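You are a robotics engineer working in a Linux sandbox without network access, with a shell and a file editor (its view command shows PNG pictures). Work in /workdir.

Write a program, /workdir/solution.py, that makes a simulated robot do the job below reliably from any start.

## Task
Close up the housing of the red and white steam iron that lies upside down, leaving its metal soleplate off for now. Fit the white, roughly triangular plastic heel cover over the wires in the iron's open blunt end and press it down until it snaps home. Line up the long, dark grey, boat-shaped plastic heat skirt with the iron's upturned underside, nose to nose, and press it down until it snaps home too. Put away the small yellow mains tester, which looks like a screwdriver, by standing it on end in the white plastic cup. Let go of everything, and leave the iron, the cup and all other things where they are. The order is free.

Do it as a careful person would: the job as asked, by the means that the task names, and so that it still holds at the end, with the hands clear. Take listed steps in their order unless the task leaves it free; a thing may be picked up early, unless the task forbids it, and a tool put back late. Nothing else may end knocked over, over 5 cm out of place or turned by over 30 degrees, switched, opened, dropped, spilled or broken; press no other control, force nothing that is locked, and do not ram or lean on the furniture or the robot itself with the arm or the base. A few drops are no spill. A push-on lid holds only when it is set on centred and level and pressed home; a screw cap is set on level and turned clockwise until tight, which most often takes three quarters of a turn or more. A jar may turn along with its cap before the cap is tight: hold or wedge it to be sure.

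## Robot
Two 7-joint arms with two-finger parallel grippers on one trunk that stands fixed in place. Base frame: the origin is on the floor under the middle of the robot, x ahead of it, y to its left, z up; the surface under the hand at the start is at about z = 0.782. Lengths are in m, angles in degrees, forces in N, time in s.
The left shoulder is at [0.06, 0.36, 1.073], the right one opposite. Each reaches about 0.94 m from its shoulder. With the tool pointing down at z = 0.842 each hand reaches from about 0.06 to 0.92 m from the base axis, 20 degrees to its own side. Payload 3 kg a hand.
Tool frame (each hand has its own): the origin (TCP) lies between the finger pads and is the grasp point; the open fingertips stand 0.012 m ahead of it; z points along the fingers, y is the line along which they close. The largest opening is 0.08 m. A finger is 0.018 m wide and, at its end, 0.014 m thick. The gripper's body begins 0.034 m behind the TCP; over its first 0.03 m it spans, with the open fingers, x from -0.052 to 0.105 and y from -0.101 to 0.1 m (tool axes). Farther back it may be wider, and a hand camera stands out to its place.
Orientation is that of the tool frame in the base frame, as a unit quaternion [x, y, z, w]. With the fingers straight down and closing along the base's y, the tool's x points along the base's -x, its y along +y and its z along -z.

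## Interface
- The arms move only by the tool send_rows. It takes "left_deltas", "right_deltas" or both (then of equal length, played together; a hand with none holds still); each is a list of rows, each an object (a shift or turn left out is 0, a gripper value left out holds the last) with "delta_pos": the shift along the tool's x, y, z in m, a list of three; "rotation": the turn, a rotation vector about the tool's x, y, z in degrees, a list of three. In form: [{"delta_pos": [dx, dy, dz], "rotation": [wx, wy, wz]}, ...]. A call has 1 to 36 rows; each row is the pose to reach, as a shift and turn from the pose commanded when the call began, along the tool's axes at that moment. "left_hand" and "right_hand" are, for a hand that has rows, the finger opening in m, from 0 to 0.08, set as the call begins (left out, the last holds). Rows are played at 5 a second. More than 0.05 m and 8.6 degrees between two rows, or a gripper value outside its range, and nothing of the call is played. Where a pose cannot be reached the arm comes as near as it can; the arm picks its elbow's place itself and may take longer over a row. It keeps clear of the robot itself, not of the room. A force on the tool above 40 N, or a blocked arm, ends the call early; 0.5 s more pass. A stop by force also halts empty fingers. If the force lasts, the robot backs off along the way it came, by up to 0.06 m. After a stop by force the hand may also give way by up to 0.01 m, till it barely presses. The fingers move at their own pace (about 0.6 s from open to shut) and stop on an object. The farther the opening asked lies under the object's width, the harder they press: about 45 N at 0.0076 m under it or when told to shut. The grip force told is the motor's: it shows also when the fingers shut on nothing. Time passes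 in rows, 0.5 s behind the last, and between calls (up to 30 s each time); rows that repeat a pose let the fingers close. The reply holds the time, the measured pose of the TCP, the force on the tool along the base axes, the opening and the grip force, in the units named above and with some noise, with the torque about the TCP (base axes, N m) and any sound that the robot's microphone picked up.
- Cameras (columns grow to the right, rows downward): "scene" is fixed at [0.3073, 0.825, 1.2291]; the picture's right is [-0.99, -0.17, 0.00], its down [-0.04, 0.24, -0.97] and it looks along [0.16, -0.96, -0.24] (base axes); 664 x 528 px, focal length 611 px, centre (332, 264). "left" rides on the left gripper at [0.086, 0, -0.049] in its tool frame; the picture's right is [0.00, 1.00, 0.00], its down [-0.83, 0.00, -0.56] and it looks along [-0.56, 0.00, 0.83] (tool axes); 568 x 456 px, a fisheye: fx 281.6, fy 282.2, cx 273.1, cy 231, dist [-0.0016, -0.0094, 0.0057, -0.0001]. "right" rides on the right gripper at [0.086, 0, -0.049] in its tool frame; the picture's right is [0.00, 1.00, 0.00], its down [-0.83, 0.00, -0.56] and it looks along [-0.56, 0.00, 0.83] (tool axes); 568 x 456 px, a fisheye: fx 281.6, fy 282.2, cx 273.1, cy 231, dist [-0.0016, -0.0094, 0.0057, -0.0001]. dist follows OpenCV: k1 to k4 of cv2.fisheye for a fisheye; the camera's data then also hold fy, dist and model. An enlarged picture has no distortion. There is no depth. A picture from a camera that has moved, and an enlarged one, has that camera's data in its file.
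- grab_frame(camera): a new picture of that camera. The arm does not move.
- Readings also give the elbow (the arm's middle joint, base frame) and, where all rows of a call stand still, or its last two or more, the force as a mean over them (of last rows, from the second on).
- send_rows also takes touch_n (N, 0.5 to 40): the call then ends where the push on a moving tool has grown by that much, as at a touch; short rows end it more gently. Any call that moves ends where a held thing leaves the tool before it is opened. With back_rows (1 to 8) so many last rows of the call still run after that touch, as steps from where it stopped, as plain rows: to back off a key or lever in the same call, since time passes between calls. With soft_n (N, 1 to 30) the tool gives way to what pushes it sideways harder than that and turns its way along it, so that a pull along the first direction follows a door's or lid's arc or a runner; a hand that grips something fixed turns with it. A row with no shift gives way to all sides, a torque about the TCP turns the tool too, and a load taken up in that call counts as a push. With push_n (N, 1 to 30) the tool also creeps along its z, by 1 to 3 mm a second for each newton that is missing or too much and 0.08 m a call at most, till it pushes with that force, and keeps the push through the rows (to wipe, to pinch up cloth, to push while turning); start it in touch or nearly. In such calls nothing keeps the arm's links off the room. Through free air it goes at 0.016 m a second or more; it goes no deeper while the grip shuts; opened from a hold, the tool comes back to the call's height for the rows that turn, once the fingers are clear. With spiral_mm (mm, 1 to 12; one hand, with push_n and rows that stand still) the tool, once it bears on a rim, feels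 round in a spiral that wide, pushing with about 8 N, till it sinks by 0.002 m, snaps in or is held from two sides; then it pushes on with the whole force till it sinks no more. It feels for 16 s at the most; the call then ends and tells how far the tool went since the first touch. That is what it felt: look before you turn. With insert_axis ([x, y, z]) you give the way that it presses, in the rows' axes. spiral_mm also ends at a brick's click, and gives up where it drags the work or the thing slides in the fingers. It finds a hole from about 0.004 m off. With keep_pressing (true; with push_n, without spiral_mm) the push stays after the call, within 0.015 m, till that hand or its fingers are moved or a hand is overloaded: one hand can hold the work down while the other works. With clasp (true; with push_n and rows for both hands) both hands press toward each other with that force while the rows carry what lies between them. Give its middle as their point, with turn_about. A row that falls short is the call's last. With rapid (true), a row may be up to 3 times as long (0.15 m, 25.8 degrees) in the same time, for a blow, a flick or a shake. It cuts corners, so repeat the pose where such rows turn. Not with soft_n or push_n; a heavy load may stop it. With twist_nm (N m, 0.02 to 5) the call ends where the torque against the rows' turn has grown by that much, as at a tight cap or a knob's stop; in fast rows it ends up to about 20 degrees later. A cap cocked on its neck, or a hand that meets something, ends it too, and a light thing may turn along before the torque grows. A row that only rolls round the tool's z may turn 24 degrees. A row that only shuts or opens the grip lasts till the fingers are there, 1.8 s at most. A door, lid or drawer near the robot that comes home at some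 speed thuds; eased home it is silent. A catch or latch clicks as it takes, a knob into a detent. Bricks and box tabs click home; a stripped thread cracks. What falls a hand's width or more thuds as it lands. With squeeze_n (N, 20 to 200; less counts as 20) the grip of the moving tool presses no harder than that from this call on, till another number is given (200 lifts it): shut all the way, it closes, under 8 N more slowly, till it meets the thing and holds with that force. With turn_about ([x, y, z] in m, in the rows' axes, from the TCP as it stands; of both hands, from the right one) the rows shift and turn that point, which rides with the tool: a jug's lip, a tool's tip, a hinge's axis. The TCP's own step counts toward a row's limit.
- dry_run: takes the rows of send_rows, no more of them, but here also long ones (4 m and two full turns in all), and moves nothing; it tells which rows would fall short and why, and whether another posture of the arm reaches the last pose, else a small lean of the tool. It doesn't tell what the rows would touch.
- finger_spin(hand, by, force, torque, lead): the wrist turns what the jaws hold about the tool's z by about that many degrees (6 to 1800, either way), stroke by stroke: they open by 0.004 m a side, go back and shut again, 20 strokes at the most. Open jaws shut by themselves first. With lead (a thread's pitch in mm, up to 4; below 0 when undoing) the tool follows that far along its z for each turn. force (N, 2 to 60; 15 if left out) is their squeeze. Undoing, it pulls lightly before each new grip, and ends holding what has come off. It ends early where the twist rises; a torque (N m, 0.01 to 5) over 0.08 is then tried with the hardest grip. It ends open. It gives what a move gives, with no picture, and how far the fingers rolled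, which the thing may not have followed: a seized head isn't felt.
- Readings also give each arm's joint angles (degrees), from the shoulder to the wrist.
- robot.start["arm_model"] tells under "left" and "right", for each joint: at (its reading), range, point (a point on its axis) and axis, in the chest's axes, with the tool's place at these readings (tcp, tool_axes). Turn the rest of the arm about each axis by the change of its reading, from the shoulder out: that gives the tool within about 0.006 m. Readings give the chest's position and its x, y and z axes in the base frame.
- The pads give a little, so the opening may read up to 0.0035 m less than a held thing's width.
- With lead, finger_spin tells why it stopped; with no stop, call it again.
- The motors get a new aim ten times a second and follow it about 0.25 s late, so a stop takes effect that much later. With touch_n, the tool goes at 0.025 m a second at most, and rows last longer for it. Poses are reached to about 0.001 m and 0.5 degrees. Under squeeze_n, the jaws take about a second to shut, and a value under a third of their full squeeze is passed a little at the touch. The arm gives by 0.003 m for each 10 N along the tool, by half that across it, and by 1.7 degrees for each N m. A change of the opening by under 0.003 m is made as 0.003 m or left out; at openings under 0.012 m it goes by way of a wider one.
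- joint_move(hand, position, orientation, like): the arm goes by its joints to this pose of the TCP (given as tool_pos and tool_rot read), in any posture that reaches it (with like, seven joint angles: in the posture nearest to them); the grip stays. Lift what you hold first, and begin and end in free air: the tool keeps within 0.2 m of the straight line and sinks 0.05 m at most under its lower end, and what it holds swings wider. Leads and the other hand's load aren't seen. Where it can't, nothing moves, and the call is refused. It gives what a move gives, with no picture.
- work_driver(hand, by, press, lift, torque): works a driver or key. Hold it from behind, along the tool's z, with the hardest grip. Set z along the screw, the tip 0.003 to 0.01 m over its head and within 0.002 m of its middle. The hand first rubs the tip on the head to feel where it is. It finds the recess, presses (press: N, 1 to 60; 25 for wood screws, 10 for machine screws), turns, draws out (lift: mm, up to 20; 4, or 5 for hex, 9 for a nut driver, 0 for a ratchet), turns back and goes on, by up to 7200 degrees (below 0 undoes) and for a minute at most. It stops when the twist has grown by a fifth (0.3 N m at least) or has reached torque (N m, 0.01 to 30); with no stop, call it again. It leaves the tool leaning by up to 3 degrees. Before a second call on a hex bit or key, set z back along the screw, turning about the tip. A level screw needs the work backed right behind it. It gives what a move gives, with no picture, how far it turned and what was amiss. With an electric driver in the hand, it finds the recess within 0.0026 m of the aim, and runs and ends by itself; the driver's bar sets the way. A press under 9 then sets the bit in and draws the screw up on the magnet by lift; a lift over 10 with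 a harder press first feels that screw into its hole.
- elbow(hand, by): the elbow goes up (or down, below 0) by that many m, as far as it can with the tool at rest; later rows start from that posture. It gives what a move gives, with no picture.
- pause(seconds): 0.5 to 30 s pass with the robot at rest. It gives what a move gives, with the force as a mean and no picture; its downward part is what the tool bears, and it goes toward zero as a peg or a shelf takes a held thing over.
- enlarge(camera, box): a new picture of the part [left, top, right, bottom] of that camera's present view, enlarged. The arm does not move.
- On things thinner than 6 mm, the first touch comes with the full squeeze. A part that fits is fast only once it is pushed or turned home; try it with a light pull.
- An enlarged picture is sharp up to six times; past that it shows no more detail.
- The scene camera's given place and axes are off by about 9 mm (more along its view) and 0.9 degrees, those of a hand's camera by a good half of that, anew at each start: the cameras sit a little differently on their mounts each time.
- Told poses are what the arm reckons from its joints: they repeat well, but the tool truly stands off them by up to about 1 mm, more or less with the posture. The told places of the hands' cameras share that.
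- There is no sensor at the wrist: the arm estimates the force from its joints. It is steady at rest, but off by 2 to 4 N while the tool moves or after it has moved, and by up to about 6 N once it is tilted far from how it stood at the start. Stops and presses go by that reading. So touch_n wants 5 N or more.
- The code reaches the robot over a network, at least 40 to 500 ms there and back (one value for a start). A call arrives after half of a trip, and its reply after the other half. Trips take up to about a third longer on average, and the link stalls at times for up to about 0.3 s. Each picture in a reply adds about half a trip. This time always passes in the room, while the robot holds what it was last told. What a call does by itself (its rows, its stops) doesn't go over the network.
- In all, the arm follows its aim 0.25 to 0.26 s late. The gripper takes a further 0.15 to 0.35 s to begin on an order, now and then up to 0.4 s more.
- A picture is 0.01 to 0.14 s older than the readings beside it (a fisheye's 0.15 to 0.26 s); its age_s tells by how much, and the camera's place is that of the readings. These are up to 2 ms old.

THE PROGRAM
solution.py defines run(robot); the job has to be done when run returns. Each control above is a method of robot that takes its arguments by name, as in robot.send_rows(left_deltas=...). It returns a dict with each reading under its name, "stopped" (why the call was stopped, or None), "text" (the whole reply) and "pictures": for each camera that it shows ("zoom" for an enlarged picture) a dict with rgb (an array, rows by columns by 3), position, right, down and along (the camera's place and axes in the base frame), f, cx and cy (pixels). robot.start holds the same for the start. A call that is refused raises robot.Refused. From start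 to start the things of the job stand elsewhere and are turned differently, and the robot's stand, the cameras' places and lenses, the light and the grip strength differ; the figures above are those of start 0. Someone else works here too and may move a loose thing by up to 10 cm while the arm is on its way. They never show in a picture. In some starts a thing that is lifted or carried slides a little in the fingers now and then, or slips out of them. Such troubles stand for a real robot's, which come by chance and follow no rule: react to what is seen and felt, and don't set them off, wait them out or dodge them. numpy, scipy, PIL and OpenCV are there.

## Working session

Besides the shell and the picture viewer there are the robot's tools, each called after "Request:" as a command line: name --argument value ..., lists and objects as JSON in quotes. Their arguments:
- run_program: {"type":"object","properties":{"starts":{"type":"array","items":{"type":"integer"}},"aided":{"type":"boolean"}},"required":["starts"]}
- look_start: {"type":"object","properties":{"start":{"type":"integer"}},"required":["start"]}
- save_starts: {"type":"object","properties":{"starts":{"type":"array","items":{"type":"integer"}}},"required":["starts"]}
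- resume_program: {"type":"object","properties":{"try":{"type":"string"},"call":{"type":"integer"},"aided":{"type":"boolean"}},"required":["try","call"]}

Start 0 reads:
time: 0.0
left_tool_pos: [0.608, 0.1662, 1.1933]
left_tool_rot: [0.001, 1.0, -0.001, 0.0]
left_wrist_force: [0.0, 0.0, 0.0]
left_wrist_torque: [0.0, 0.0, 0.0]
left_width: 0.08
left_grasp_force: 0.0
left_joint angles: [13.9, 3.3, 5.7, 96.4, -0.2, 80.3, 19.6]
left_elbow: [0.155, 0.328, 1.384]
right_tool_pos: [0.5825, -0.247, 1.1294]
right_tool_rot: [0.0, 1.0, 0.0, 0.0]
right_wrist_force: [0.0, 0.0, 0.0]
right_wrist_torque: [0.0, 0.0, 0.0]
right_width: 0.08
right_grasp_force: 0.0
right_joint angles: [7.0, -4.4, 5.0, 115.1, 0.4, 69.3, 11.9]
right_elbow: [0.1159, -0.3462, 1.394]
chest position: [0.0001, 0.0, 1.0729]
chest axes: [[1.0, -0.0002, 0.0], [0.0002, 1.0, 0.0], [0.0, 0.0, 1.0]]
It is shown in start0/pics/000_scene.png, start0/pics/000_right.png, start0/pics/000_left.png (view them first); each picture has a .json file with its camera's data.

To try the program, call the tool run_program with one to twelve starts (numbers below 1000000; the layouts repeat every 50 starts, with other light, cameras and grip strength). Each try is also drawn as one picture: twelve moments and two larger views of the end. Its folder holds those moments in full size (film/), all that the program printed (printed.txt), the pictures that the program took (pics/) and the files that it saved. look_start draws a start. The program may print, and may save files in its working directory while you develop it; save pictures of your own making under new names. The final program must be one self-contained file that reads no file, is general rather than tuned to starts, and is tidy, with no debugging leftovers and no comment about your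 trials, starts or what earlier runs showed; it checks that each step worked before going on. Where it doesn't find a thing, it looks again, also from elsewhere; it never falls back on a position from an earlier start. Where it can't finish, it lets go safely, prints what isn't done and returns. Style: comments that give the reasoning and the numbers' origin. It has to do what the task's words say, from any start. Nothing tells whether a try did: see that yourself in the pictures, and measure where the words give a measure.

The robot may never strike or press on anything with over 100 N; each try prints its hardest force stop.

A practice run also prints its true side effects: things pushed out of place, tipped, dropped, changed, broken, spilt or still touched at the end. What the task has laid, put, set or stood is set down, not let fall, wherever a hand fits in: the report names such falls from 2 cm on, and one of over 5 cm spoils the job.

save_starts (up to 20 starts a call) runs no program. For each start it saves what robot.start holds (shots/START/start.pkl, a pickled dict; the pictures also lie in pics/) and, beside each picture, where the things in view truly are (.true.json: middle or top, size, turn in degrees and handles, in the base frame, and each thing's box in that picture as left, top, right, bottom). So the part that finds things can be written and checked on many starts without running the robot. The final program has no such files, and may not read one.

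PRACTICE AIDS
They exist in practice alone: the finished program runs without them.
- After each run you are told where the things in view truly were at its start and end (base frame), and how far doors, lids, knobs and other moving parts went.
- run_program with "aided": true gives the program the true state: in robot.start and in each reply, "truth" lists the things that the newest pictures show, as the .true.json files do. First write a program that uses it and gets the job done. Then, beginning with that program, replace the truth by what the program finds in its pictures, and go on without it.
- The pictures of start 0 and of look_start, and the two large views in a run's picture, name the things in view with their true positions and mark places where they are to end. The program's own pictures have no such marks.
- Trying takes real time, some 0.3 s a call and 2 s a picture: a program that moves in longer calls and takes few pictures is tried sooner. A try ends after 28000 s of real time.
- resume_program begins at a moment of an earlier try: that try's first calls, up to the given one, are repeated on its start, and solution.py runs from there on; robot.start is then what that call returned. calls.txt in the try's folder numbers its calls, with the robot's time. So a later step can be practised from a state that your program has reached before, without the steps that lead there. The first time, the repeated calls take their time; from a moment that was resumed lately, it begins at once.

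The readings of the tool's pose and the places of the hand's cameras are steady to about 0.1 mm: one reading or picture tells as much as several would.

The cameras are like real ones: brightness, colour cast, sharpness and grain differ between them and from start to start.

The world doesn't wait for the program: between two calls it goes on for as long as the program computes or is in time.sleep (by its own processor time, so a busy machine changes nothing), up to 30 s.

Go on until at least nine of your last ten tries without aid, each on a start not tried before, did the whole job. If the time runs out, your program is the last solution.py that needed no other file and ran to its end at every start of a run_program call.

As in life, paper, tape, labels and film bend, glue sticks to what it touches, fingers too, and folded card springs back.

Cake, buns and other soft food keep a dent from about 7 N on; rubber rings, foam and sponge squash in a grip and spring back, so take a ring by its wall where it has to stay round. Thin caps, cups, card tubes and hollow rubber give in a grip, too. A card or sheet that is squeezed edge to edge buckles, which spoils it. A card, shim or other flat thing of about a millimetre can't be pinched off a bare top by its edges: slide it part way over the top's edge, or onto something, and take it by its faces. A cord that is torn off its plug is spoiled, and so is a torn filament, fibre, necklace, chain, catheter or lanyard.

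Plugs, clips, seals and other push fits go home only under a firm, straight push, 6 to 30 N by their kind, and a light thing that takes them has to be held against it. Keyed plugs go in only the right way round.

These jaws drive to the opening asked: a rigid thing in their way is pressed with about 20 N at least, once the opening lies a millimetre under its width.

```bash
cd /workdir; ls -laR . | head -50; for f in start0/pics/*.json; do echo $f; cat $f; echo; done; nproc; free -g; python3 -c "import cv2, scipy, numpy; print(cv2.__version__, scipy.__version__, numpy.__version__)"; pip list 2>/dev/null
```

```text
.:
total 16
drwxr-xr-x  4 agent agent 4096 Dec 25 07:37 .
drwxr-xr-x 22 root  root  4096 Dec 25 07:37 ..
drwxr-xr-x  2 agent agent 4096 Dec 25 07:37 pics
drwxr-xr-x  3 agent agent 4096 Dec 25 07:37 start0

./pics:
total 8
drwxr-xr-x 2 agent agent 4096 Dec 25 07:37 .
drwxr-xr-x 4 agent agent 4096 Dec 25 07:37 ..

./start0:
total 12
drwxr-xr-x 3 agent agent 4096 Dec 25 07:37 .
drwxr-xr-x 4 agent agent 4096 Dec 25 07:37 ..
drwxr-xr-x 2 agent agent 4096 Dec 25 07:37 pics

./start0/pics:
total 1268
drwxr-xr-x 2 agent agent   4096 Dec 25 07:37 .
drwxr-xr-x 3 agent agent   4096 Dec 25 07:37 ..
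-rw-r--r-- 1 agent agent    273 Jan  1  1970 000_left.json
-rw-r--r-- 1 agent agent 359690 Jan  1  1970 000_left.png
-rw-r--r-- 1 agent agent    273 Jan  1  1970 000_right.json
-rw-r--r-- 1 agent agent 405594 Jan  1  1970 000_right.png
-rw-r--r-- 1 agent agent    196 Jan  1  1970 000_scene.json
-rw-r--r-- 1 agent agent 506025 Jan  1  1970 000_scene.png
start0/pics/000_left.json
{"position": [0.5214, 0.168, 1.2424], "right": [0.0006, 1.0, -0.0028], "down": [0.8274, 0.0011, 0.5616], "along": [0.5616, -0.0027, -0.8274], "f": 281.6, "cx": 273.1, "cy": 231.0, "fy": 282.2, "dist": [-0.0016, -0.0094, 0.0057, -0.0001], "model": "fisheye", "age_s": 0.211}
start0/pics/000_right.json
{"position": [0.4973, -0.247, 1.1786], "right": [-0.0004, 1.0, -0.0007], "down": [0.827, 0.0007, 0.5622], "along": [0.5622, -0.0004, -0.827], "f": 281.6, "cx": 273.1, "cy": 231.0, "fy": 282.2, "dist": [-0.0016, -0.0094, 0.0057, -0.0001], "model": "fisheye", "age_s": 0.198}
start0/pics/000_scene.json
{"position": [0.3073, 0.825, 1.2291], "right": [-0.9855, -0.1697, 0.0], "down": [-0.0413, 0.24, -0.9699], "along": [0.1646, -0.9558, -0.2435], "f": 610.8, "cx": 332.0, "cy": 264.0, "age_s": 0.085}
2
               total        used        free      shared  buff/cache   available
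Mem:               3           0           3           0           0           3
Swap:              0           0           0
4.12.0 1.16.1 2.3.5
```

View /workdir/start0/pics/000_scene.png

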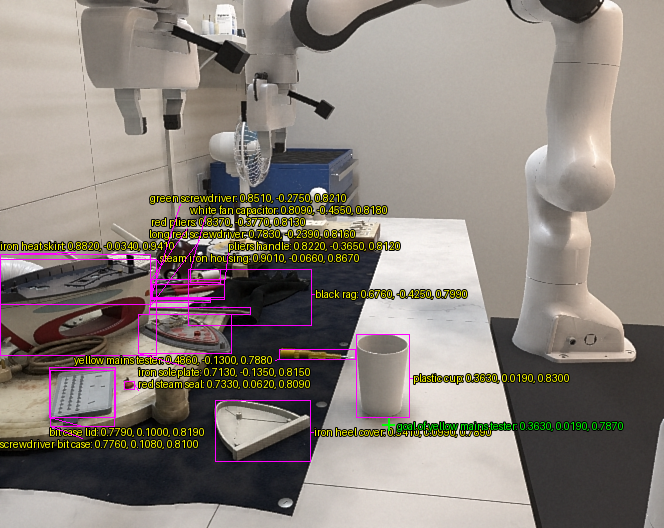

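View /workdir/start0/pics/000_right.png

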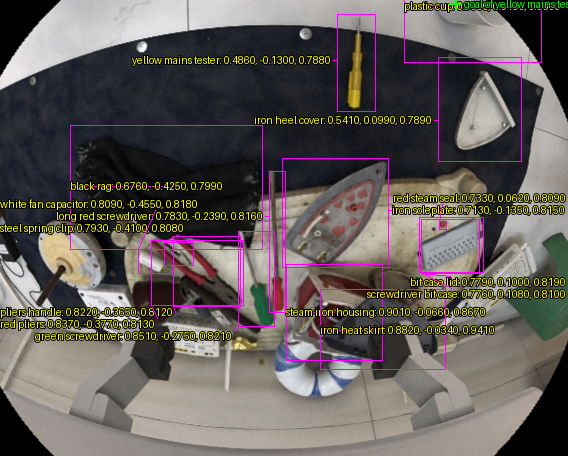

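View /workdir/start0/pics/000_left.png

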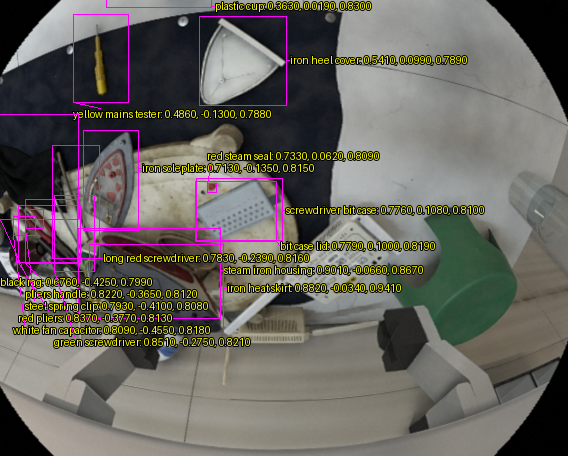

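Request:
save_starts --starts '[0,1,2,3,4,5,6,7,8,9,10,11,12,13,14,15,16,17,18,19]'

```text
shots/0: start.pkl, pics/000_scene.true.json, pics/000_right.true.json, pics/000_left.true.json
shots/1: start.pkl, pics/000_scene.true.json, pics/000_right.true.json, pics/000_left.true.json
shots/2: start.pkl, pics/000_scene.true.json, pics/000_right.true.json, pics/000_left.true.json
shots/3: start.pkl, pics/000_scene.true.json, pics/000_right.true.json, pics/000_left.true.json
shots/4: start.pkl, pics/000_scene.true.json, pics/000_right.true.json, pics/000_left.true.json
shots/5: start.pkl, pics/000_scene.true.json, pics/000_right.true.json, pics/000_left.true.json
shots/6: start.pkl, pics/000_scene.true.json, pics/000_right.true.json, pics/000_left.true.json
shots/7: start.pkl, pics/000_scene.true.json, pics/000_right.true.json, pics/000_left.true.json
shots/8: start.pkl, pics/000_scene.true.json, pics/000_right.true.json, pics/000_left.true.json
shots/9: start.pkl, pics/000_scene.true.json, pics/000_right.true.json, pics/000_left.true.json
shots/10: start.pkl, pics/000_scene.true.json, pics/000_right.true.json, pics/000_left.true.json
shots/11: start.pkl, pics/000_scene.true.json, pics/000_right.true.json, pics/000_left.true.json
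shots/12: start.pkl, pics/000_scene.true.json, pics/000_right.true.json, pics/000_left.true.json
shots/13: start.pkl, pics/000_scene.true.json, pics/000_right.true.json, pics/000_left.true.json
shots/14: start.pkl, pics/000_scene.true.json, pics/000_right.true.json, pics/000_left.true.json
shots/15: start.pkl, pics/000_scene.true.json, pics/000_right.true.json, pics/000_left.true.json
shots/16: start.pkl, pics/000_scene.true.json, pics/000_right.true.json, pics/000_left.true.json
shots/17: start.pkl, pics/000_scene.true.json, pics/000_right.true.json, pics/000_left.true.json
shots/18: start.pkl, pics/000_scene.true.json, pics/000_right.true.json, pics/000_left.true.json
shots/19: start.pkl, pics/000_scene.true.json, pics/000_right.true.json, pics/000_left.true.json
```

Request:
look_start --start 1

```text
time: 0.0
left_tool_pos: [0.6078, 0.2931, 1.1567]
left_tool_rot: [0.001, 1.0, 0.0, 0.0]
left_wrist_force: [0.0, 0.0, 0.0]
left_wrist_torque: [0.0, 0.0, 0.0]
left_width: 0.0801
left_grasp_force: 0.1
left_joint angles: [1.7, -1.9, 5.2, 108.1, 0.2, 73.8, 6.7]
left_elbow: [0.1322, 0.3501, 1.3919]
right_tool_pos: [0.5106, -0.1855, 1.0941]
right_tool_rot: [0.001, 1.0, 0.0, 0.0]
right_wrist_force: [0.0, 0.0, 0.0]
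right_wrist_torque: [0.0, 0.0, 0.0]
right_width: 0.0801
right_grasp_force: 0.1
right_joint angles: [14.8, -12.1, 6.0, 128.6, 1.5, 63.4, 20.1]
right_elbow: [0.0711, -0.348, 1.3989]
chest position: [-0.0001, -0.0, 1.0731]
chest axes: [[1.0, -0.0002, 0.0], [0.0002, 1.0, 0.0], [0.0, 0.0, 1.0]]
pictures: runs/002_start1/pics/000_scene.png, runs/002_start1/pics/000_right.png, runs/002_start1/pics/000_left.png
```

```bash
cd /workdir; ls shots/0 shots/0/pics; cat shots/0/pics/000_scene.true.json; echo; python3 -c "
import pickle
s=pickle.load(open('shots/0/start.pkl','rb'))
for k,v in s.items():
    if k=='pictures':
        for c,p in v.items(): print(c,{a:(b if a!='rgb' else b.shape) for a,b in p.items()})
    else: print(k,v)
"
```

```text
shots/0:
pics
start.pkl

shots/0/pics:
000_left.json
000_left.png
000_left.true.json
000_right.json
000_right.png
000_right.true.json
000_scene.json
000_scene.png
000_scene.true.json
{"time_s": 0.0, "things": [{"name": "steam iron housing", "centre": [0.901, -0.066, 0.867], "size": [0.286, 0.134, 0.122], "yaw": 66.0, "tilt": 0, "foot_top_z": [0.806, 0.928], "box": [0, 259, 156, 355]}, {"name": "yellow mains tester", "centre": [0.486, -0.13, 0.788], "size": [0.013, 0.013, 0.132], "yaw": -90.0, "tilt": 90, "foot_top_z": [0.782, 0.795], "box": [279, 349, 355, 359]}, {"name": "plastic cup", "centre": [0.363, 0.019, 0.83], "size": [0.074, 0.072, 0.1], "yaw": 134.0, "tilt": 0, "foot_top_z": [0.78, 0.88], "box": [356, 334, 409, 417]}, {"name": "iron soleplate", "centre": [0.713, -0.135, 0.815], "size": [0.207, 0.106, 0.018], "yaw": 147.0, "tilt": 180, "foot_top_z": [0.806, 0.824], "box": [138, 314, 231, 353]}, {"name": "black rag", "centre": [0.676, -0.425, 0.799], "corners": [[0.779, -0.282, 0.809], [0.633, -0.268, 0.79], [0.586, -0.575, 0.785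], [0.71, -0.573, 0.792]], "top_z": 0.833, "own_corners": [[0.662, -0.26, 0.785], [0.586, -0.575, 0.785], [0.706, -0.574, 0.785], [0.779, -0.282, 0.809]], "lies_open": 0.56, "box": [188, 269, 311, 325]}, {"name": "iron heat skirt", "centre": [0.882, -0.034, 0.941], "size": [0.254, 0.128, 0.026], "yaw": 57.0, "tilt": 0, "foot_top_z": [0.928, 0.954], "box": [0, 254, 150, 304]}, {"name": "pliers handle", "centre": [0.822, -0.365, 0.812], "handles": [[0.776, -0.388, 0.813]], "moves": "turns", "axis": [0.0, 0.0, -1.0], "pivot": [0.868, -0.344, 0.813], "now": 0.0, "shut_open": [0.0, 32.0], "box": [152, 284, 224, 297]}, {"name": "bit case lid", "centre": [0.779, 0.1, 0.819], "handles": [[0.743, 0.082, 0.819]], "moves": "turns", "axis": [-0.46, 0.89, 0.0], "pivot": [0.815, 0.118, 0.818], "now": -0.0, "shut_open": [0.0, 165.0], "box": [49, 367, 115, 417]}, {"name": "steel spring clip", "centre": [0.793, -0.41, 0.808], "size": [0.062, 0.017, 0.004], "yaw": -148.0, "tilt": 0, "foot_top_z": [0.806, 0.81]}, {"name": "red steam seal", "centre": [0.733, 0.062, 0.809], "size": [0.014, 0.014, 0.007], "yaw": -90.0, "tilt": 0, "foot_top_z": [0.806, 0.813], "box": [124, 381, 134, 389]}, {"name": "long red screwdriver", "centre": [0.783, -0.239, 0.816], "size": [0.021, 0.021, 0.288], "yaw": -87.0, "tilt": 90, "foot_top_z": [0.806, 0.827], "box": [149, 307, 250, 314]}, {"name": "iron heel cover", "centre": [0.541, 0.099, 0.789], "size": [0.015, 0.12, 0.126], "yaw": -56.0, "tilt": 90, "foot_top_z": [0.782, 0.797], "box": [215, 400, 310, 461]}, {"name": "screwdriver bit case", "centre": [0.776, 0.108, 0.81], "size": [0.146, 0.076, 0.008], "yaw": -63.0, "tilt": 0, "foot_top_z": [0.806, 0.814], "box": [50, 370, 114, 426]}, {"name": "red pliers", "centre": [0.837, -0.377, 0.813], "size": [0.205, 0.044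, 0.013], "yaw": 38.0, "tilt": 0, "foot_top_z": [0.806, 0.819], "box": [151, 279, 224, 299]}, {"name": "white fan capacitor", "centre": [0.809, -0.455, 0.818], "size": [0.027, 0.025, 0.069], "yaw": -36.0, "tilt": 90, "foot_top_z": [0.801, 0.834], "box": [190, 269, 220, 282]}, {"name": "green screwdriver", "centre": [0.851, -0.275, 0.821], "size": [0.029, 0.029, 0.231], "yaw": -80.0, "tilt": 90, "foot_top_z": [0.806, 0.835], "box": [150, 298, 210, 302]}]}
stopped None
text time: 0.0
left_tool_pos: [0.608, 0.1662, 1.1933]
left_tool_rot: [0.001, 1.0, -0.001, 0.0]
left_wrist_force: [0.0, 0.0, 0.0]
left_wrist_torque: [0.0, 0.0, 0.0]
left_width: 0.08
left_grasp_force: 0.0
left_joint angles: [13.9, 3.3, 5.7, 96.4, -0.2, 80.3, 19.6]
left_elbow: [0.155, 0.328, 1.384]
right_tool_pos: [0.5825, -0.247, 1.1294]
right_tool_rot: [0.0, 1.0, 0.0, 0.0]
right_wrist_force: [0.0, 0.0, 0.0]
right_wrist_torque: [0.0, 0.0, 0.0]
right_width: 0.08
right_grasp_force: 0.0
right_joint angles: [7.0, -4.4, 5.0, 115.1, 0.4, 69.3, 11.9]
right_elbow: [0.1159, -0.3462, 1.394]
chest position: [0.0001, 0.0, 1.0729]
chest axes: [[1.0, -0.0002, 0.0], [0.0002, 1.0, 0.0], [0.0, 0.0, 1.0]]
time 0.0
left_tool_pos [0.608, 0.1662, 1.1933]
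left_tool_rot [0.001, 1.0, -0.001, 0.0]
left_wrist_force [0.0, 0.0, 0.0]
left_wrist_torque [0.0, 0.0, 0.0]
left_width 0.08
left_grasp_force 0.0
left_joint angles [13.9, 3.3, 5.7, 96.4, -0.2, 80.3, 19.6]
left_elbow [0.155, 0.328, 1.384]
right_tool_pos [0.5825, -0.247, 1.1294]
right_tool_rot [0.0, 1.0, 0.0, 0.0]
right_wrist_force [0.0, 0.0, 0.0]
right_wrist_torque [0.0, 0.0, 0.0]
right_width 0.08
right_grasp_force 0.0
right_joint angles [7.0, -4.4, 5.0, 115.1, 0.4, 69.3, 11.9]
right_elbow [0.1159, -0.3462, 1.394]
chest position [0.0001, 0.0, 1.0729]
chest axes [[1.0, -0.0002, 0.0], [0.0002, 1.0, 0.0], [0.0, 0.0, 1.0]]
scene {'position': array([0.3073, 0.825 , 1.2291]), 'right': array([-0.9855, -0.1697,  0.    ]), 'down': array([-0.0413,  0.24  , -0.9699]), 'along': array([ 0.1646, -0.9558, -0.2435]), 'f': 610.8, 'cx': 332.0, 'cy': 264.0, 'age_s': 0.085, 'rgb': (528, 664, 3)}
right {'position': array([ 0.4973, -0.247 ,  1.1786]), 'right': array([-4.e-04,  1.e+00, -7.e-04]), 'down': array([8.270e-01, 7.000e-04, 5.622e-01]), 'along': array([ 5.622e-01, -4.000e-04, -8.270e-01]), 'f': 281.6, 'cx': 273.1, 'cy': 231.0, 'fy': 282.2, 'dist': array([-0.0016, -0.0094,  0.0057, -0.0001]), 'model': 'fisheye', 'age_s': 0.198, 'rgb': (456, 568, 3)}
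left {'position': array([0.5214, 0.168 , 1.2424]), 'right': array([ 6.0e-04,  1.0e+00, -2.8e-03]), 'down': array([0.8274, 0.0011, 0.5616]), 'along': array([ 0.5616, -0.0027, -0.8274]), 'f': 281.6, 'cx': 273.1, 'cy': 231.0, 'fy': 282.2, 'dist': array([-0.0016, -0.0094,  0.0057, -0.0001]), 'model': 'fisheye', 'age_s': 0.211, 'rgb': (456, 568, 3)}
arm_model {'left': {'at': [13.91, 3.28, 5.71, 96.43, -0.23, 80.28, 19.56], 'range': [[-164.0, 164.0], [-99.0, 99.0], [-164.0, 164.0], [6.0, 174.0], [-164.0, 164.0], [-33.0, 179.0], [-209.0, 119.0]], 'point': [[0.06, 0.36, 0.0], [0.06, 0.36, 0.0], [0.0776, 0.3557, 0.3155], [0.1551, 0.328, 0.3108], [0.5248, 0.1964, 0.3275], [0.5248, 0.1964, 0.3275], [0.6077, 0.1666, 0.2205]], 'axis': [[0.0, 0.0, -1.0], [0.2403, 0.9707, 0.0], [-0.0556, 0.0138, -0.9984], [0.3355, 0.942, -0.0057], [-0.9283, 0.3316, 0.1683], [0.3362, 0.9418, -0.0017], [0.0, 0.0018, 1.0]], 'slides': [False, False, False, False, False, False, False], 'tcp': [0.6077, 0.1665, 0.1205], 'tool_axes': [[-1.0, 0.0014, 0.0], [0.0014, 1.0, -0.0018], [0.0, -0.0018, -1.0]]}, 'right': {'at': [7.04, -4.44, 5.02, 115.06, 0.42, 69.33, 11.91], 'range': [[-164.0, 164.0], [-99.0, 99.0], [-164.0, 164.0], [6.0, 174.0], [-164.0, 164.0], [-33.0, 179.0], [-209.0, 119.0]], 'point': [[0.06, -0.36, 0.0], [0.06, -0.36, 0.0], [0.0357, -0.363, 0.3151], [0.1161, -0.3458, 0.3214], [0.4961, -0.2651, 0.2633], [0.4961, -0.2651, 0.2633], [0.5823, -0.2469, 0.1564]], 'axis': [[0.0, 0.0, 1.0], [-0.1226, 0.9925, 0.0], [-0.0769, -0.0095, 0.997], [-0.2088, 0.9779, -0.0068], [0.9157, 0.1931, -0.3523], [-0.2063, 0.9785, 0.0], [0.0007, 0.0002, -1.0]], 'slides': [False, False, False, False, False, False, False], 'tcp': [0.5823, -0.2469, 0.0564], 'tool_axes': [[-1.0, 0.0, -0.0007], [0.0, 1.0, 0.0002], [0.0007, 0.0002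, -1.0]]}}
```

View /workdir/runs/002_start1/pics/000_scene.png

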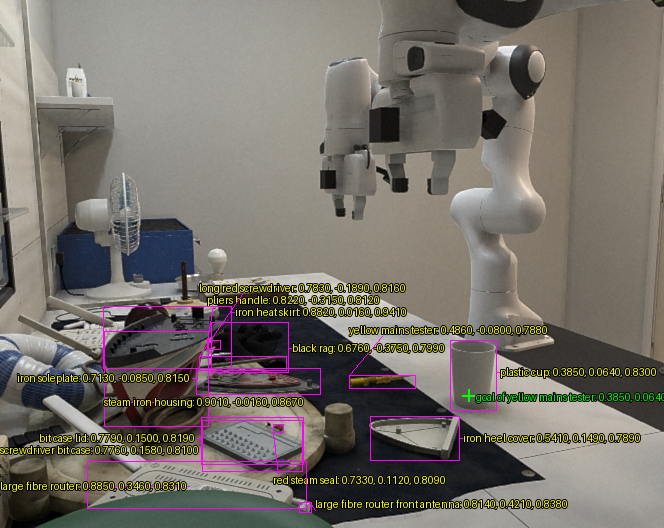

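Request:
save_starts --starts '[20,21,22,23,24,25,26,27,28,29]'

```text
shots/20: start.pkl, pics/000_scene.true.json, pics/000_right.true.json, pics/000_left.true.json
shots/21: start.pkl, pics/000_scene.true.json, pics/000_right.true.json, pics/000_left.true.json
shots/22: start.pkl, pics/000_scene.true.json, pics/000_right.true.json, pics/000_left.true.json
shots/23: start.pkl, pics/000_scene.true.json, pics/000_right.true.json, pics/000_left.true.json
shots/24: start.pkl, pics/000_scene.true.json, pics/000_right.true.json, pics/000_left.true.json
shots/25: start.pkl, pics/000_scene.true.json, pics/000_right.true.json, pics/000_left.true.json
shots/26: start.pkl, pics/000_scene.true.json, pics/000_right.true.json, pics/000_left.true.json
shots/27: start.pkl, pics/000_scene.true.json, pics/000_right.true.json, pics/000_left.true.json
shots/28: start.pkl, pics/000_scene.true.json, pics/000_right.true.json, pics/000_left.true.json
shots/29: start.pkl, pics/000_scene.true.json, pics/000_right.true.json, pics/000_left.true.json
```

```bash
cd /workdir; cat > tab.py <<'E'
import json,glob,pickle,sys
names=['steam iron housing','iron heat skirt','iron heel cover','yellow mains tester','plastic cup','iron soleplate']
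for s in range(0,50):
    T={}
    for f in glob.glob(f'shots/{s}/pics/*.true.json'):
        for t in json.load(open(f))['things']: T[t['name']]=t
    if not T: continue
    st=pickle.load(open(f'shots/{s}/start.pkl','rb'))
    print(s, ' | '.join((f"{T[n]['centre']} {T[n]['yaw']:.0f} {T[n]['tilt']}" if n in T else '-') for n in names), st['left_tool_pos'],st['right_tool_pos'], st['pictures']['scene']['position'])
E
python3 tab.py
```

```text
0 [0.901, -0.066, 0.867] 66 0 | [0.882, -0.034, 0.941] 57 0 | [0.541, 0.099, 0.789] -56 90 | [0.486, -0.13, 0.788] -90 90 | [0.363, 0.019, 0.83] 134 0 | [0.713, -0.135, 0.815] 147 180 [0.608, 0.1662, 1.1933] [0.5825, -0.247, 1.1294] [0.3073 0.825  1.2291]
1 [0.901, -0.016, 0.867] 66 0 | [0.882, 0.016, 0.941] 57 0 | [0.541, 0.149, 0.789] -56 90 | [0.486, -0.08, 0.788] -90 90 | [0.385, 0.064, 0.83] 39 0 | [0.713, -0.085, 0.815] 147 180 [0.6078, 0.2931, 1.1567] [0.5106, -0.1855, 1.0941] [0.9226 0.9129 1.1675]
2 [0.901, -0.016, 0.867] 66 0 | [0.882, 0.016, 0.941] 57 0 | [0.541, 0.149, 0.789] -56 90 | [0.486, -0.08, 0.788] -90 90 | [0.321, 0.033, 0.83] -22 0 | [0.713, -0.085, 0.815] 147 180 [0.5037, 0.188, 1.1829] [0.5096, -0.1681, 1.117] [0.2898 0.8417 1.3754]
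3 [0.901, -0.066, 0.867] 66 0 | - | [0.541, 0.099, 0.789] -56 90 | [0.486, -0.13, 0.788] -90 90 | [0.346, -0.103, 0.83] -149 0 | [0.713, -0.135, 0.815] 147 180 [0.489, 0.1857, 1.1493] [0.4705, -0.307, 1.1314] [0.0877 0.7052 1.2446]
4 [0.951, -0.066, 0.867] 66 0 | [0.932, -0.034, 0.941] 57 0 | [0.591, 0.099, 0.789] -56 90 | [0.536, -0.13, 0.788] -90 90 | [0.347, -0.049, 0.83] 26 0 | [0.763, -0.135, 0.815] 147 180 [0.5619, 0.251, 1.1146] [0.584, -0.2419, 1.137] [0.764  0.9522 1.1699]
5 [0.951, -0.066, 0.867] 66 0 | [0.932, -0.034, 0.941] 57 0 | [0.591, 0.099, 0.789] -56 90 | [0.536, -0.13, 0.788] -90 90 | [0.319, -0.075, 0.83] -118 0 | [0.763, -0.135, 0.815] 147 180 [0.5743, 0.1446, 1.1151] [0.62, -0.3139, 1.1258] [0.8399 0.7802 1.3273]
6 [0.901, -0.066, 0.867] 66 0 | [0.882, -0.034, 0.941] 57 0 | [0.541, 0.099, 0.789] -56 90 | [0.486, -0.13, 0.788] -90 90 | [0.322, 0.028, 0.83] -36 0 | [0.713, -0.135, 0.815] 147 180 [0.4775, 0.2025, 1.1083] [0.6501, -0.244, 1.1058] [0.2919 0.8837 1.1874]
7 [0.951, -0.066, 0.867] 66 0 | [0.932, -0.034, 0.941] 57 0 | [0.591, 0.099, 0.789] -56 90 | [0.536, -0.13, 0.788] -90 90 | [0.392, -0.096, 0.83] 134 0 | [0.763, -0.135, 0.815] 147 180 [0.6252, 0.151, 1.0975] [0.5241, -0.288, 1.1806] [ 0.2922 -0.8813  1.3283]
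8 [0.901, -0.016, 0.867] 66 0 | [0.882, 0.016, 0.941] 57 0 | [0.541, 0.149, 0.789] -56 90 | [0.486, -0.08, 0.788] -90 90 | [0.296, 0.039, 0.83] -147 0 | [0.713, -0.085, 0.815] 147 180 [0.5506, 0.1831, 1.1214] [0.5574, -0.2912, 1.1306] [0.1665 0.7693 1.3271]
9 [0.901, -0.066, 0.867] 66 0 | - | [0.541, 0.099, 0.789] -56 90 | [0.486, -0.13, 0.788] -90 90 | [0.289, -0.005, 0.83] -121 0 | [0.713, -0.135, 0.815] 147 180 [0.4892, 0.2159, 1.1112] [0.4998, -0.1959, 1.1719] [ 0.4599 -0.947   1.2547]
10 [0.901, -0.066, 0.867] 66 0 | [0.882, -0.034, 0.941] 57 0 | [0.541, 0.099, 0.789] -56 90 | [0.486, -0.13, 0.788] -90 90 | [0.381, -0.041, 0.83] -59 0 | [0.713, -0.135, 0.815] 147 180 [0.6411, 0.2305, 1.1119] [0.6065, -0.2393, 1.0958] [0.3105 0.8639 1.2309]
11 [0.901, -0.066, 0.867] 66 0 | [0.882, -0.034, 0.941] 57 0 | [0.541, 0.099, 0.789] -56 90 | [0.486, -0.13, 0.788] -90 90 | [0.355, 0.029, 0.83] -105 0 | [0.713, -0.135, 0.815] 147 180 [0.5922, 0.1669, 1.1132] [0.5387, -0.2013, 1.1521] [ 0.1425 -1.2324  1.1931]
12 [0.901, -0.066, 0.867] 66 0 | - | [0.541, 0.099, 0.789] -56 90 | [0.486, -0.13, 0.788] -90 90 | [0.364, -0.087, 0.83] 172 0 | [0.713, -0.135, 0.815] 147 180 [0.5196, 0.1903, 1.0949] [0.5615, -0.3124, 1.1144] [ 0.2969 -0.9259  1.176 ]
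13 [0.901, -0.066, 0.867] 66 0 | [0.882, -0.034, 0.941] 57 0 | [0.541, 0.099, 0.789] -56 90 | [0.486, -0.13, 0.788] -90 90 | [0.393, -0.035, 0.83] 156 0 | [0.713, -0.135, 0.815] 147 180 [0.6011, 0.2237, 1.1454] [0.5421, -0.2166, 1.1133] [0.8855 0.8169 1.3359]
14 [0.901, -0.066, 0.867] 66 0 | [0.882, -0.034, 0.941] 57 0 | [0.541, 0.099, 0.789] -56 90 | [0.486, -0.13, 0.788] -90 90 | [0.329, -0.091, 0.83] -33 0 | [0.713, -0.135, 0.815] 147 180 [0.5356, 0.1563, 1.1784] [0.6214, -0.292, 1.1048] [0.1814 1.1389 1.2537]
15 [0.901, -0.066, 0.867] 66 0 | [0.882, -0.034, 0.941] 57 0 | [0.541, 0.099, 0.789] -56 90 | [0.486, -0.13, 0.788] -90 90 | [0.317, 0.013, 0.83] 118 0 | [0.713, -0.135, 0.815] 147 180 [0.514, 0.2258, 1.1089] [0.5998, -0.2283, 1.1691] [ 0.2635 -0.8422  1.3885]
16 [0.901, -0.066, 0.867] 66 0 | - | [0.541, 0.099, 0.789] -56 90 | [0.486, -0.13, 0.788] -90 90 | [0.376, -0.046, 0.83] 5 0 | [0.713, -0.135, 0.815] 147 180 [0.4987, 0.1925, 1.1631] [0.6103, -0.3278, 1.1751] [ 0.7137 -0.921   1.301 ]
17 [0.901, -0.066, 0.867] 66 0 | [0.882, -0.034, 0.941] 57 0 | [0.541, 0.099, 0.789] -56 90 | [0.486, -0.13, 0.788] -90 90 | [0.327, -0.074, 0.83] -89 0 | [0.713, -0.135, 0.815] 147 180 [0.6286, 0.2682, 1.1577] [0.5482, -0.2308, 1.0985] [0.8798 1.2463 1.3604]
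18 [0.901, -0.116, 0.867] 66 0 | - | [0.541, 0.049, 0.789] -56 90 | [0.486, -0.18, 0.788] -90 90 | [0.325, -0.035, 0.83] 12 0 | [0.713, -0.185, 0.815] 147 180 [0.5747, 0.1709, 1.1376] [0.4692, -0.3178, 1.1532] [0.1848 0.7585 1.2921]
19 [0.901, -0.066, 0.867] 66 0 | - | [0.541, 0.099, 0.789] -56 90 | [0.486, -0.13, 0.788] -90 90 | [0.327, -0.012, 0.83] 24 0 | [0.713, -0.135, 0.815] 147 180 [0.5772, 0.2575, 1.1324] [0.5368, -0.246, 1.1947] [ 0.0541 -0.7437  1.3572]
20 [0.951, -0.066, 0.867] 66 0 | [0.932, -0.034, 0.941] 57 0 | [0.591, 0.099, 0.789] -56 90 | [0.536, -0.13, 0.788] -90 90 | [0.409, -0.019, 0.83] -108 0 | [0.763, -0.135, 0.815] 147 180 [0.6254, 0.2116, 1.1309] [0.5035, -0.2753, 1.1306] [ 0.0679 -0.7381  1.2817]
21 [0.951, -0.066, 0.867] 66 0 | - | [0.591, 0.099, 0.789] -56 90 | [0.536, -0.13, 0.788] -90 90 | [0.391, -0.054, 0.83] 63 0 | [0.763, -0.135, 0.815] 147 180 [0.5816, 0.192, 1.1928] [0.5499, -0.2314, 1.154] [0.8368 1.2056 1.3644]
22 [0.901, -0.016, 0.867] 66 0 | - | [0.541, 0.149, 0.789] -56 90 | [0.486, -0.08, 0.788] -90 90 | [0.329, -0.033, 0.83] -36 0 | [0.713, -0.085, 0.815] 147 180 [0.4976, 0.2494, 1.1071] [0.5598, -0.2883, 1.1705] [ 0.8663 -0.8526  1.2906]
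23 [0.901, -0.016, 0.867] 66 0 | - | [0.541, 0.149, 0.789] -56 90 | [0.486, -0.08, 0.788] -90 90 | [0.381, 0.078, 0.83] -14 0 | [0.713, -0.085, 0.815] 147 180 [0.5, 0.1738, 1.132] [0.6266, -0.3028, 1.1031] [ 0.8393 -0.9361  1.1915]
24 [0.901, -0.066, 0.867] 66 0 | [0.882, -0.034, 0.941] 57 0 | [0.541, 0.099, 0.789] -56 90 | [0.486, -0.13, 0.788] -90 90 | [0.293, -0.113, 0.83] -34 0 | [0.713, -0.135, 0.815] 147 180 [0.5628, 0.177, 1.1543] [0.5314, -0.3188, 1.132] [0.5654 0.8419 1.271 ]
25 [0.901, -0.066, 0.867] 66 0 | [0.882, -0.034, 0.941] 57 0 | [0.541, 0.099, 0.789] -56 90 | [0.486, -0.13, 0.788] -90 90 | [0.378, -0.028, 0.83] 92 0 | [0.713, -0.135, 0.815] 147 180 [0.5687, 0.1375, 1.1632] [0.4878, -0.2714, 1.1192] [ 0.8885 -0.8972  1.2227]
26 [0.901, -0.016, 0.867] 66 0 | [0.882, 0.016, 0.941] 57 0 | [0.541, 0.149, 0.789] -56 90 | [0.486, -0.08, 0.788] -90 90 | [0.3, -0.047, 0.83] 91 0 | [0.713, -0.085, 0.815] 147 180 [0.484, 0.2413, 1.1678] [0.5928, -0.238, 1.1543] [0.4169 0.9023 1.3035]
27 [0.901, -0.066, 0.867] 66 0 | [0.882, -0.034, 0.941] 57 0 | [0.541, 0.099, 0.789] -56 90 | [0.486, -0.13, 0.788] -90 90 | [0.356, 0.009, 0.83] 180 0 | [0.713, -0.135, 0.815] 147 180 [0.6561, 0.1694, 1.1178] [0.5754, -0.2251, 1.1199] [0.3613 0.8501 1.2667]
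28 [0.901, -0.116, 0.867] 66 0 | [0.882, -0.084, 0.941] 57 0 | [0.541, 0.049, 0.789] -56 90 | [0.486, -0.18, 0.788] -90 90 | [0.315, -0.065, 0.83] -86 0 | - [0.6826, 0.1142, 1.1484] [0.4187, -0.3104, 1.1223] [0.8799 0.7465 1.2766]
29 [0.901, -0.016, 0.867] 66 0 | [0.882, 0.016, 0.941] 57 0 | [0.541, 0.149, 0.789] -56 90 | [0.486, -0.08, 0.788] -90 90 | [0.381, 0.068, 0.83] -31 0 | [0.713, -0.085, 0.815] 147 180 [0.5017, 0.251, 1.1965] [0.6047, -0.2494, 1.139] [ 0.2415 -0.8269  1.2231]
```

Request:
save_starts --starts '[30,31,32,33,34,35,36,37,38,39,40,41,42,43,44,45,46,47,48,49]'

```text
shots/30: start.pkl, pics/000_scene.true.json, pics/000_right.true.json, pics/000_left.true.json
shots/31: start.pkl, pics/000_scene.true.json, pics/000_right.true.json, pics/000_left.true.json
shots/32: start.pkl, pics/000_scene.true.json, pics/000_right.true.json, pics/000_left.true.json
shots/33: start.pkl, pics/000_scene.true.json, pics/000_right.true.json, pics/000_left.true.json
shots/34: start.pkl, pics/000_scene.true.json, pics/000_right.true.json, pics/000_left.true.json
shots/35: start.pkl, pics/000_scene.true.json, pics/000_right.true.json, pics/000_left.true.json
shots/36: start.pkl, pics/000_scene.true.json, pics/000_right.true.json, pics/000_left.true.json
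shots/37: start.pkl, pics/000_scene.true.json, pics/000_right.true.json, pics/000_left.true.json
shots/38: start.pkl, pics/000_scene.true.json, pics/000_right.true.json, pics/000_left.true.json
shots/39: start.pkl, pics/000_scene.true.json, pics/000_right.true.json, pics/000_left.true.json
shots/40: start.pkl, pics/000_scene.true.json, pics/000_right.true.json, pics/000_left.true.json
shots/41: start.pkl, pics/000_scene.true.json, pics/000_right.true.json, pics/000_left.true.json
shots/42: start.pkl, pics/000_scene.true.json, pics/000_right.true.json, pics/000_left.true.json
shots/43: start.pkl, pics/000_scene.true.json, pics/000_right.true.json, pics/000_left.true.json
shots/44: start.pkl, pics/000_scene.true.json, pics/000_right.true.json, pics/000_left.true.json
shots/45: start.pkl, pics/000_scene.true.json, pics/000_right.true.json, pics/000_left.true.json
shots/46: start.pkl, pics/000_scene.true.json, pics/000_right.true.json, pics/000_left.true.json
shots/47: start.pkl, pics/000_scene.true.json, pics/000_right.true.json, pics/000_left.true.json
shots/48: start.pkl, pics/000_scene.true.json, pics/000_right.true.json, pics/000_left.true.json
shots/49: start.pkl, pics/000_scene.true.json, pics/000_right.true.json, pics/000_left.true.json
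```

```bash
cd /workdir; python3 tab.py | tail -20 | cut -c1-190; python3 - <<'E'
import cv2,numpy as np
ims=[cv2.imread(f'shots/{s}/pics/000_scene.png') for s in (1,4,13,25)]
cv2.imwrite('pics/a.png',np.vstack([np.hstack(ims[:2]),np.hstack(ims[2:])]))
E
```

```text
30 [0.901, -0.066, 0.867] 66 0 | - | [0.541, 0.099, 0.789] -56 90 | [0.486, -0.13, 0.788] -90 90 | [0.378, -0.046, 0.83] 0 0 | [0.713, -0.135, 0.815] 147 180 [0.5911, 0.2498, 1.1217] [0.5426
31 [0.901, -0.066, 0.867] 66 0 | [0.882, -0.034, 0.941] 57 0 | [0.541, 0.099, 0.789] -56 90 | [0.486, -0.13, 0.788] -90 90 | [0.305, -0.09, 0.83] -162 0 | [0.713, -0.135, 0.815] 147 180 [0.5
32 [0.901, -0.016, 0.867] 66 0 | [0.882, 0.016, 0.941] 57 0 | [0.541, 0.149, 0.789] -56 90 | [0.486, -0.08, 0.788] -90 90 | [0.347, 0.025, 0.83] 160 0 | [0.713, -0.085, 0.815] 147 180 [0.522
33 [0.901, -0.116, 0.867] 66 0 | [0.882, -0.084, 0.941] 57 0 | [0.541, 0.049, 0.789] -56 90 | [0.486, -0.18, 0.788] -90 90 | [0.369, -0.029, 0.83] -101 0 | [0.713, -0.185, 0.815] 147 180 [0.
34 [0.901, -0.066, 0.867] 66 0 | - | [0.541, 0.099, 0.789] -56 90 | [0.486, -0.13, 0.788] -90 90 | [0.385, -0.043, 0.83] -169 0 | - [0.4779, 0.213, 1.1453] [0.4995, -0.2794, 1.1826] [ 0.0496
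35 [0.951, -0.066, 0.867] 66 0 | - | [0.591, 0.099, 0.789] -56 90 | [0.536, -0.13, 0.788] -90 90 | [0.423, -0.014, 0.83] -42 0 | - [0.5476, 0.2511, 1.1875] [0.533, -0.3254, 1.1857] [ 0.0229 
36 [0.951, -0.066, 0.867] 66 0 | - | [0.591, 0.099, 0.789] -56 90 | [0.536, -0.13, 0.788] -90 90 | [0.428, 0.008, 0.83] -173 0 | [0.763, -0.135, 0.815] 147 180 [0.6196, 0.2289, 1.1287] [0.47
37 [0.951, -0.116, 0.867] 66 0 | [0.932, -0.084, 0.941] 57 0 | [0.591, 0.049, 0.789] -56 90 | [0.536, -0.18, 0.788] -90 90 | [0.334, -0.148, 0.83] 115 0 | - [0.6421, 0.2025, 1.1028] [0.4795,
38 [0.901, -0.116, 0.867] 66 0 | - | [0.541, 0.049, 0.789] -56 90 | [0.486, -0.18, 0.788] -90 90 | [0.331, -0.159, 0.83] 121 0 | [0.713, -0.185, 0.815] 147 180 [0.5206, 0.1433, 1.1323] [0.48
39 [0.901, -0.066, 0.867] 66 0 | [0.882, -0.034, 0.941] 57 0 | [0.541, 0.099, 0.789] -56 90 | [0.486, -0.13, 0.788] -90 90 | [0.299, -0.055, 0.83] 23 0 | [0.713, -0.135, 0.815] 147 180 [0.62
40 [0.901, -0.016, 0.867] 66 0 | [0.882, 0.016, 0.941] 57 0 | [0.541, 0.149, 0.789] -56 90 | [0.486, -0.08, 0.788] -90 90 | [0.312, 0.018, 0.83] -170 0 | [0.713, -0.085, 0.815] 147 180 [0.63
41 [0.901, -0.116, 0.867] 66 0 | - | [0.541, 0.049, 0.789] -56 90 | [0.486, -0.18, 0.788] -90 90 | [0.335, -0.043, 0.83] 69 0 | [0.713, -0.185, 0.815] 147 180 [0.5158, 0.1735, 1.1976] [0.533
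42 [0.901, -0.066, 0.867] 66 0 | - | [0.541, 0.099, 0.789] -56 90 | [0.486, -0.13, 0.788] -90 90 | [0.272, -0.051, 0.83] 106 0 | [0.713, -0.135, 0.815] 147 180 [0.505, 0.115, 1.1861] [0.471,
43 [0.901, -0.016, 0.867] 66 0 | [0.882, 0.016, 0.941] 57 0 | [0.541, 0.149, 0.789] -56 90 | [0.486, -0.08, 0.788] -90 90 | [0.341, -0.058, 0.83] -125 0 | [0.713, -0.085, 0.815] 147 180 [0.5
44 [0.901, -0.016, 0.867] 66 0 | - | [0.541, 0.149, 0.789] -56 90 | [0.486, -0.08, 0.788] -90 90 | [0.299, -0.049, 0.83] -18 0 | [0.713, -0.085, 0.815] 147 180 [0.6132, 0.2492, 1.1736] [0.56
45 [0.951, -0.116, 0.867] 66 0 | - | [0.591, 0.049, 0.789] -56 90 | [0.536, -0.18, 0.788] -90 90 | [0.328, -0.147, 0.83] -23 0 | - [0.5137, 0.1122, 1.181] [0.5385, -0.39, 1.1542] [0.3446 0.7
46 [0.901, -0.066, 0.867] 66 0 | [0.882, -0.034, 0.941] 57 0 | [0.541, 0.099, 0.789] -56 90 | [0.486, -0.13, 0.788] -90 90 | [0.321, -0.088, 0.83] 5 0 | [0.713, -0.135, 0.815] 147 180 [0.644
47 [0.901, -0.066, 0.867] 66 0 | - | [0.541, 0.099, 0.789] -56 90 | [0.486, -0.13, 0.788] -90 90 | [0.348, -0.086, 0.83] -113 0 | [0.713, -0.135, 0.815] 147 180 [0.5271, 0.2043, 1.1015] [0.4
48 [0.951, -0.066, 0.867] 66 0 | - | [0.591, 0.099, 0.789] -56 90 | [0.536, -0.13, 0.788] -90 90 | [0.349, -0.002, 0.83] -52 0 | - [0.5652, 0.2572, 1.1232] [0.4799, -0.2137, 1.1964] [ 0.0187
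49 [0.951, -0.066, 0.867] 66 0 | - | [0.591, 0.099, 0.789] -56 90 | [0.536, -0.13, 0.788] -90 90 | [0.42, 0.011, 0.83] -61 0 | [0.763, -0.135, 0.815] 147 180 [0.5414, 0.1478, 1.0955] [0.5147
```

View /workdir/pics/a.png

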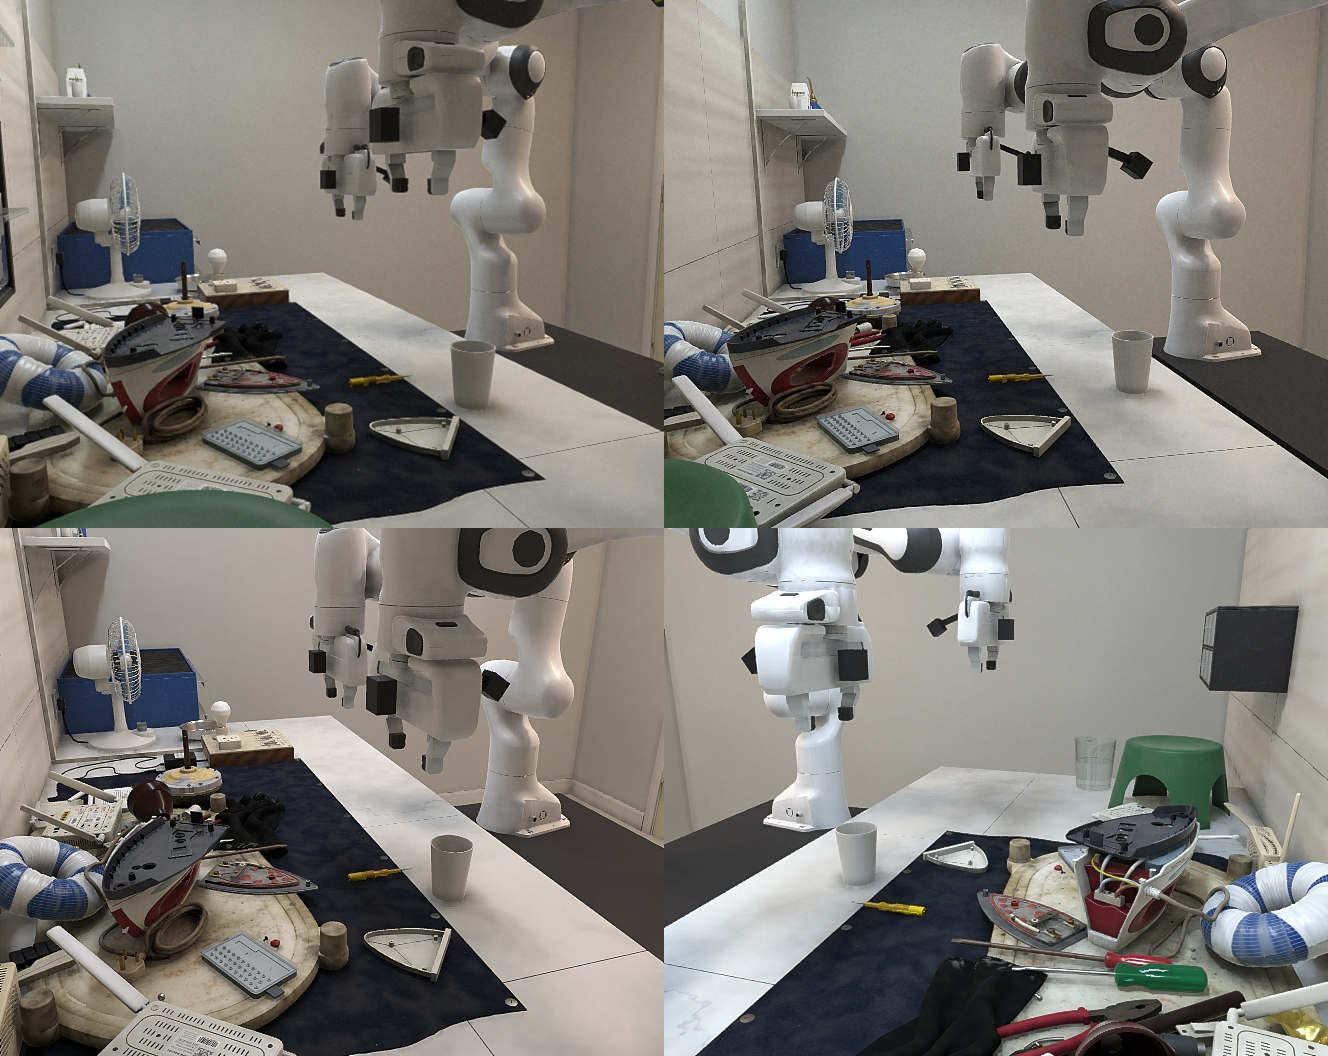

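```bash
cd /workdir; cat > solution.py <<'E'
import numpy as np, cv2
def proj(p,X):
    d=np.array(X)-p['position']; z=d@p['along']
    return p['cx']+p['f']*(d@p['right'])/z, p['cy']+p['f']*(d@p['down'])/z
def run(robot):
    T={t['name']:t for t in robot.start['truth']} if isinstance(robot.start['truth'],list) else robot.start['truth']
    print(robot.start['truth'])
    p=robot.start['pictures']['scene']
    for n,r in (('steam iron housing',95),('iron heel cover',50)):
        u,v=proj(p,T[n]['centre'])
        box=[int(max(0,u-r)),int(max(0,v-r*.8)),int(min(663,u+r)),int(min(527,v+r*.8))]
        print(robot.enlarge(camera='scene',box=box)['text'])
E
```

```text
(no output)
```

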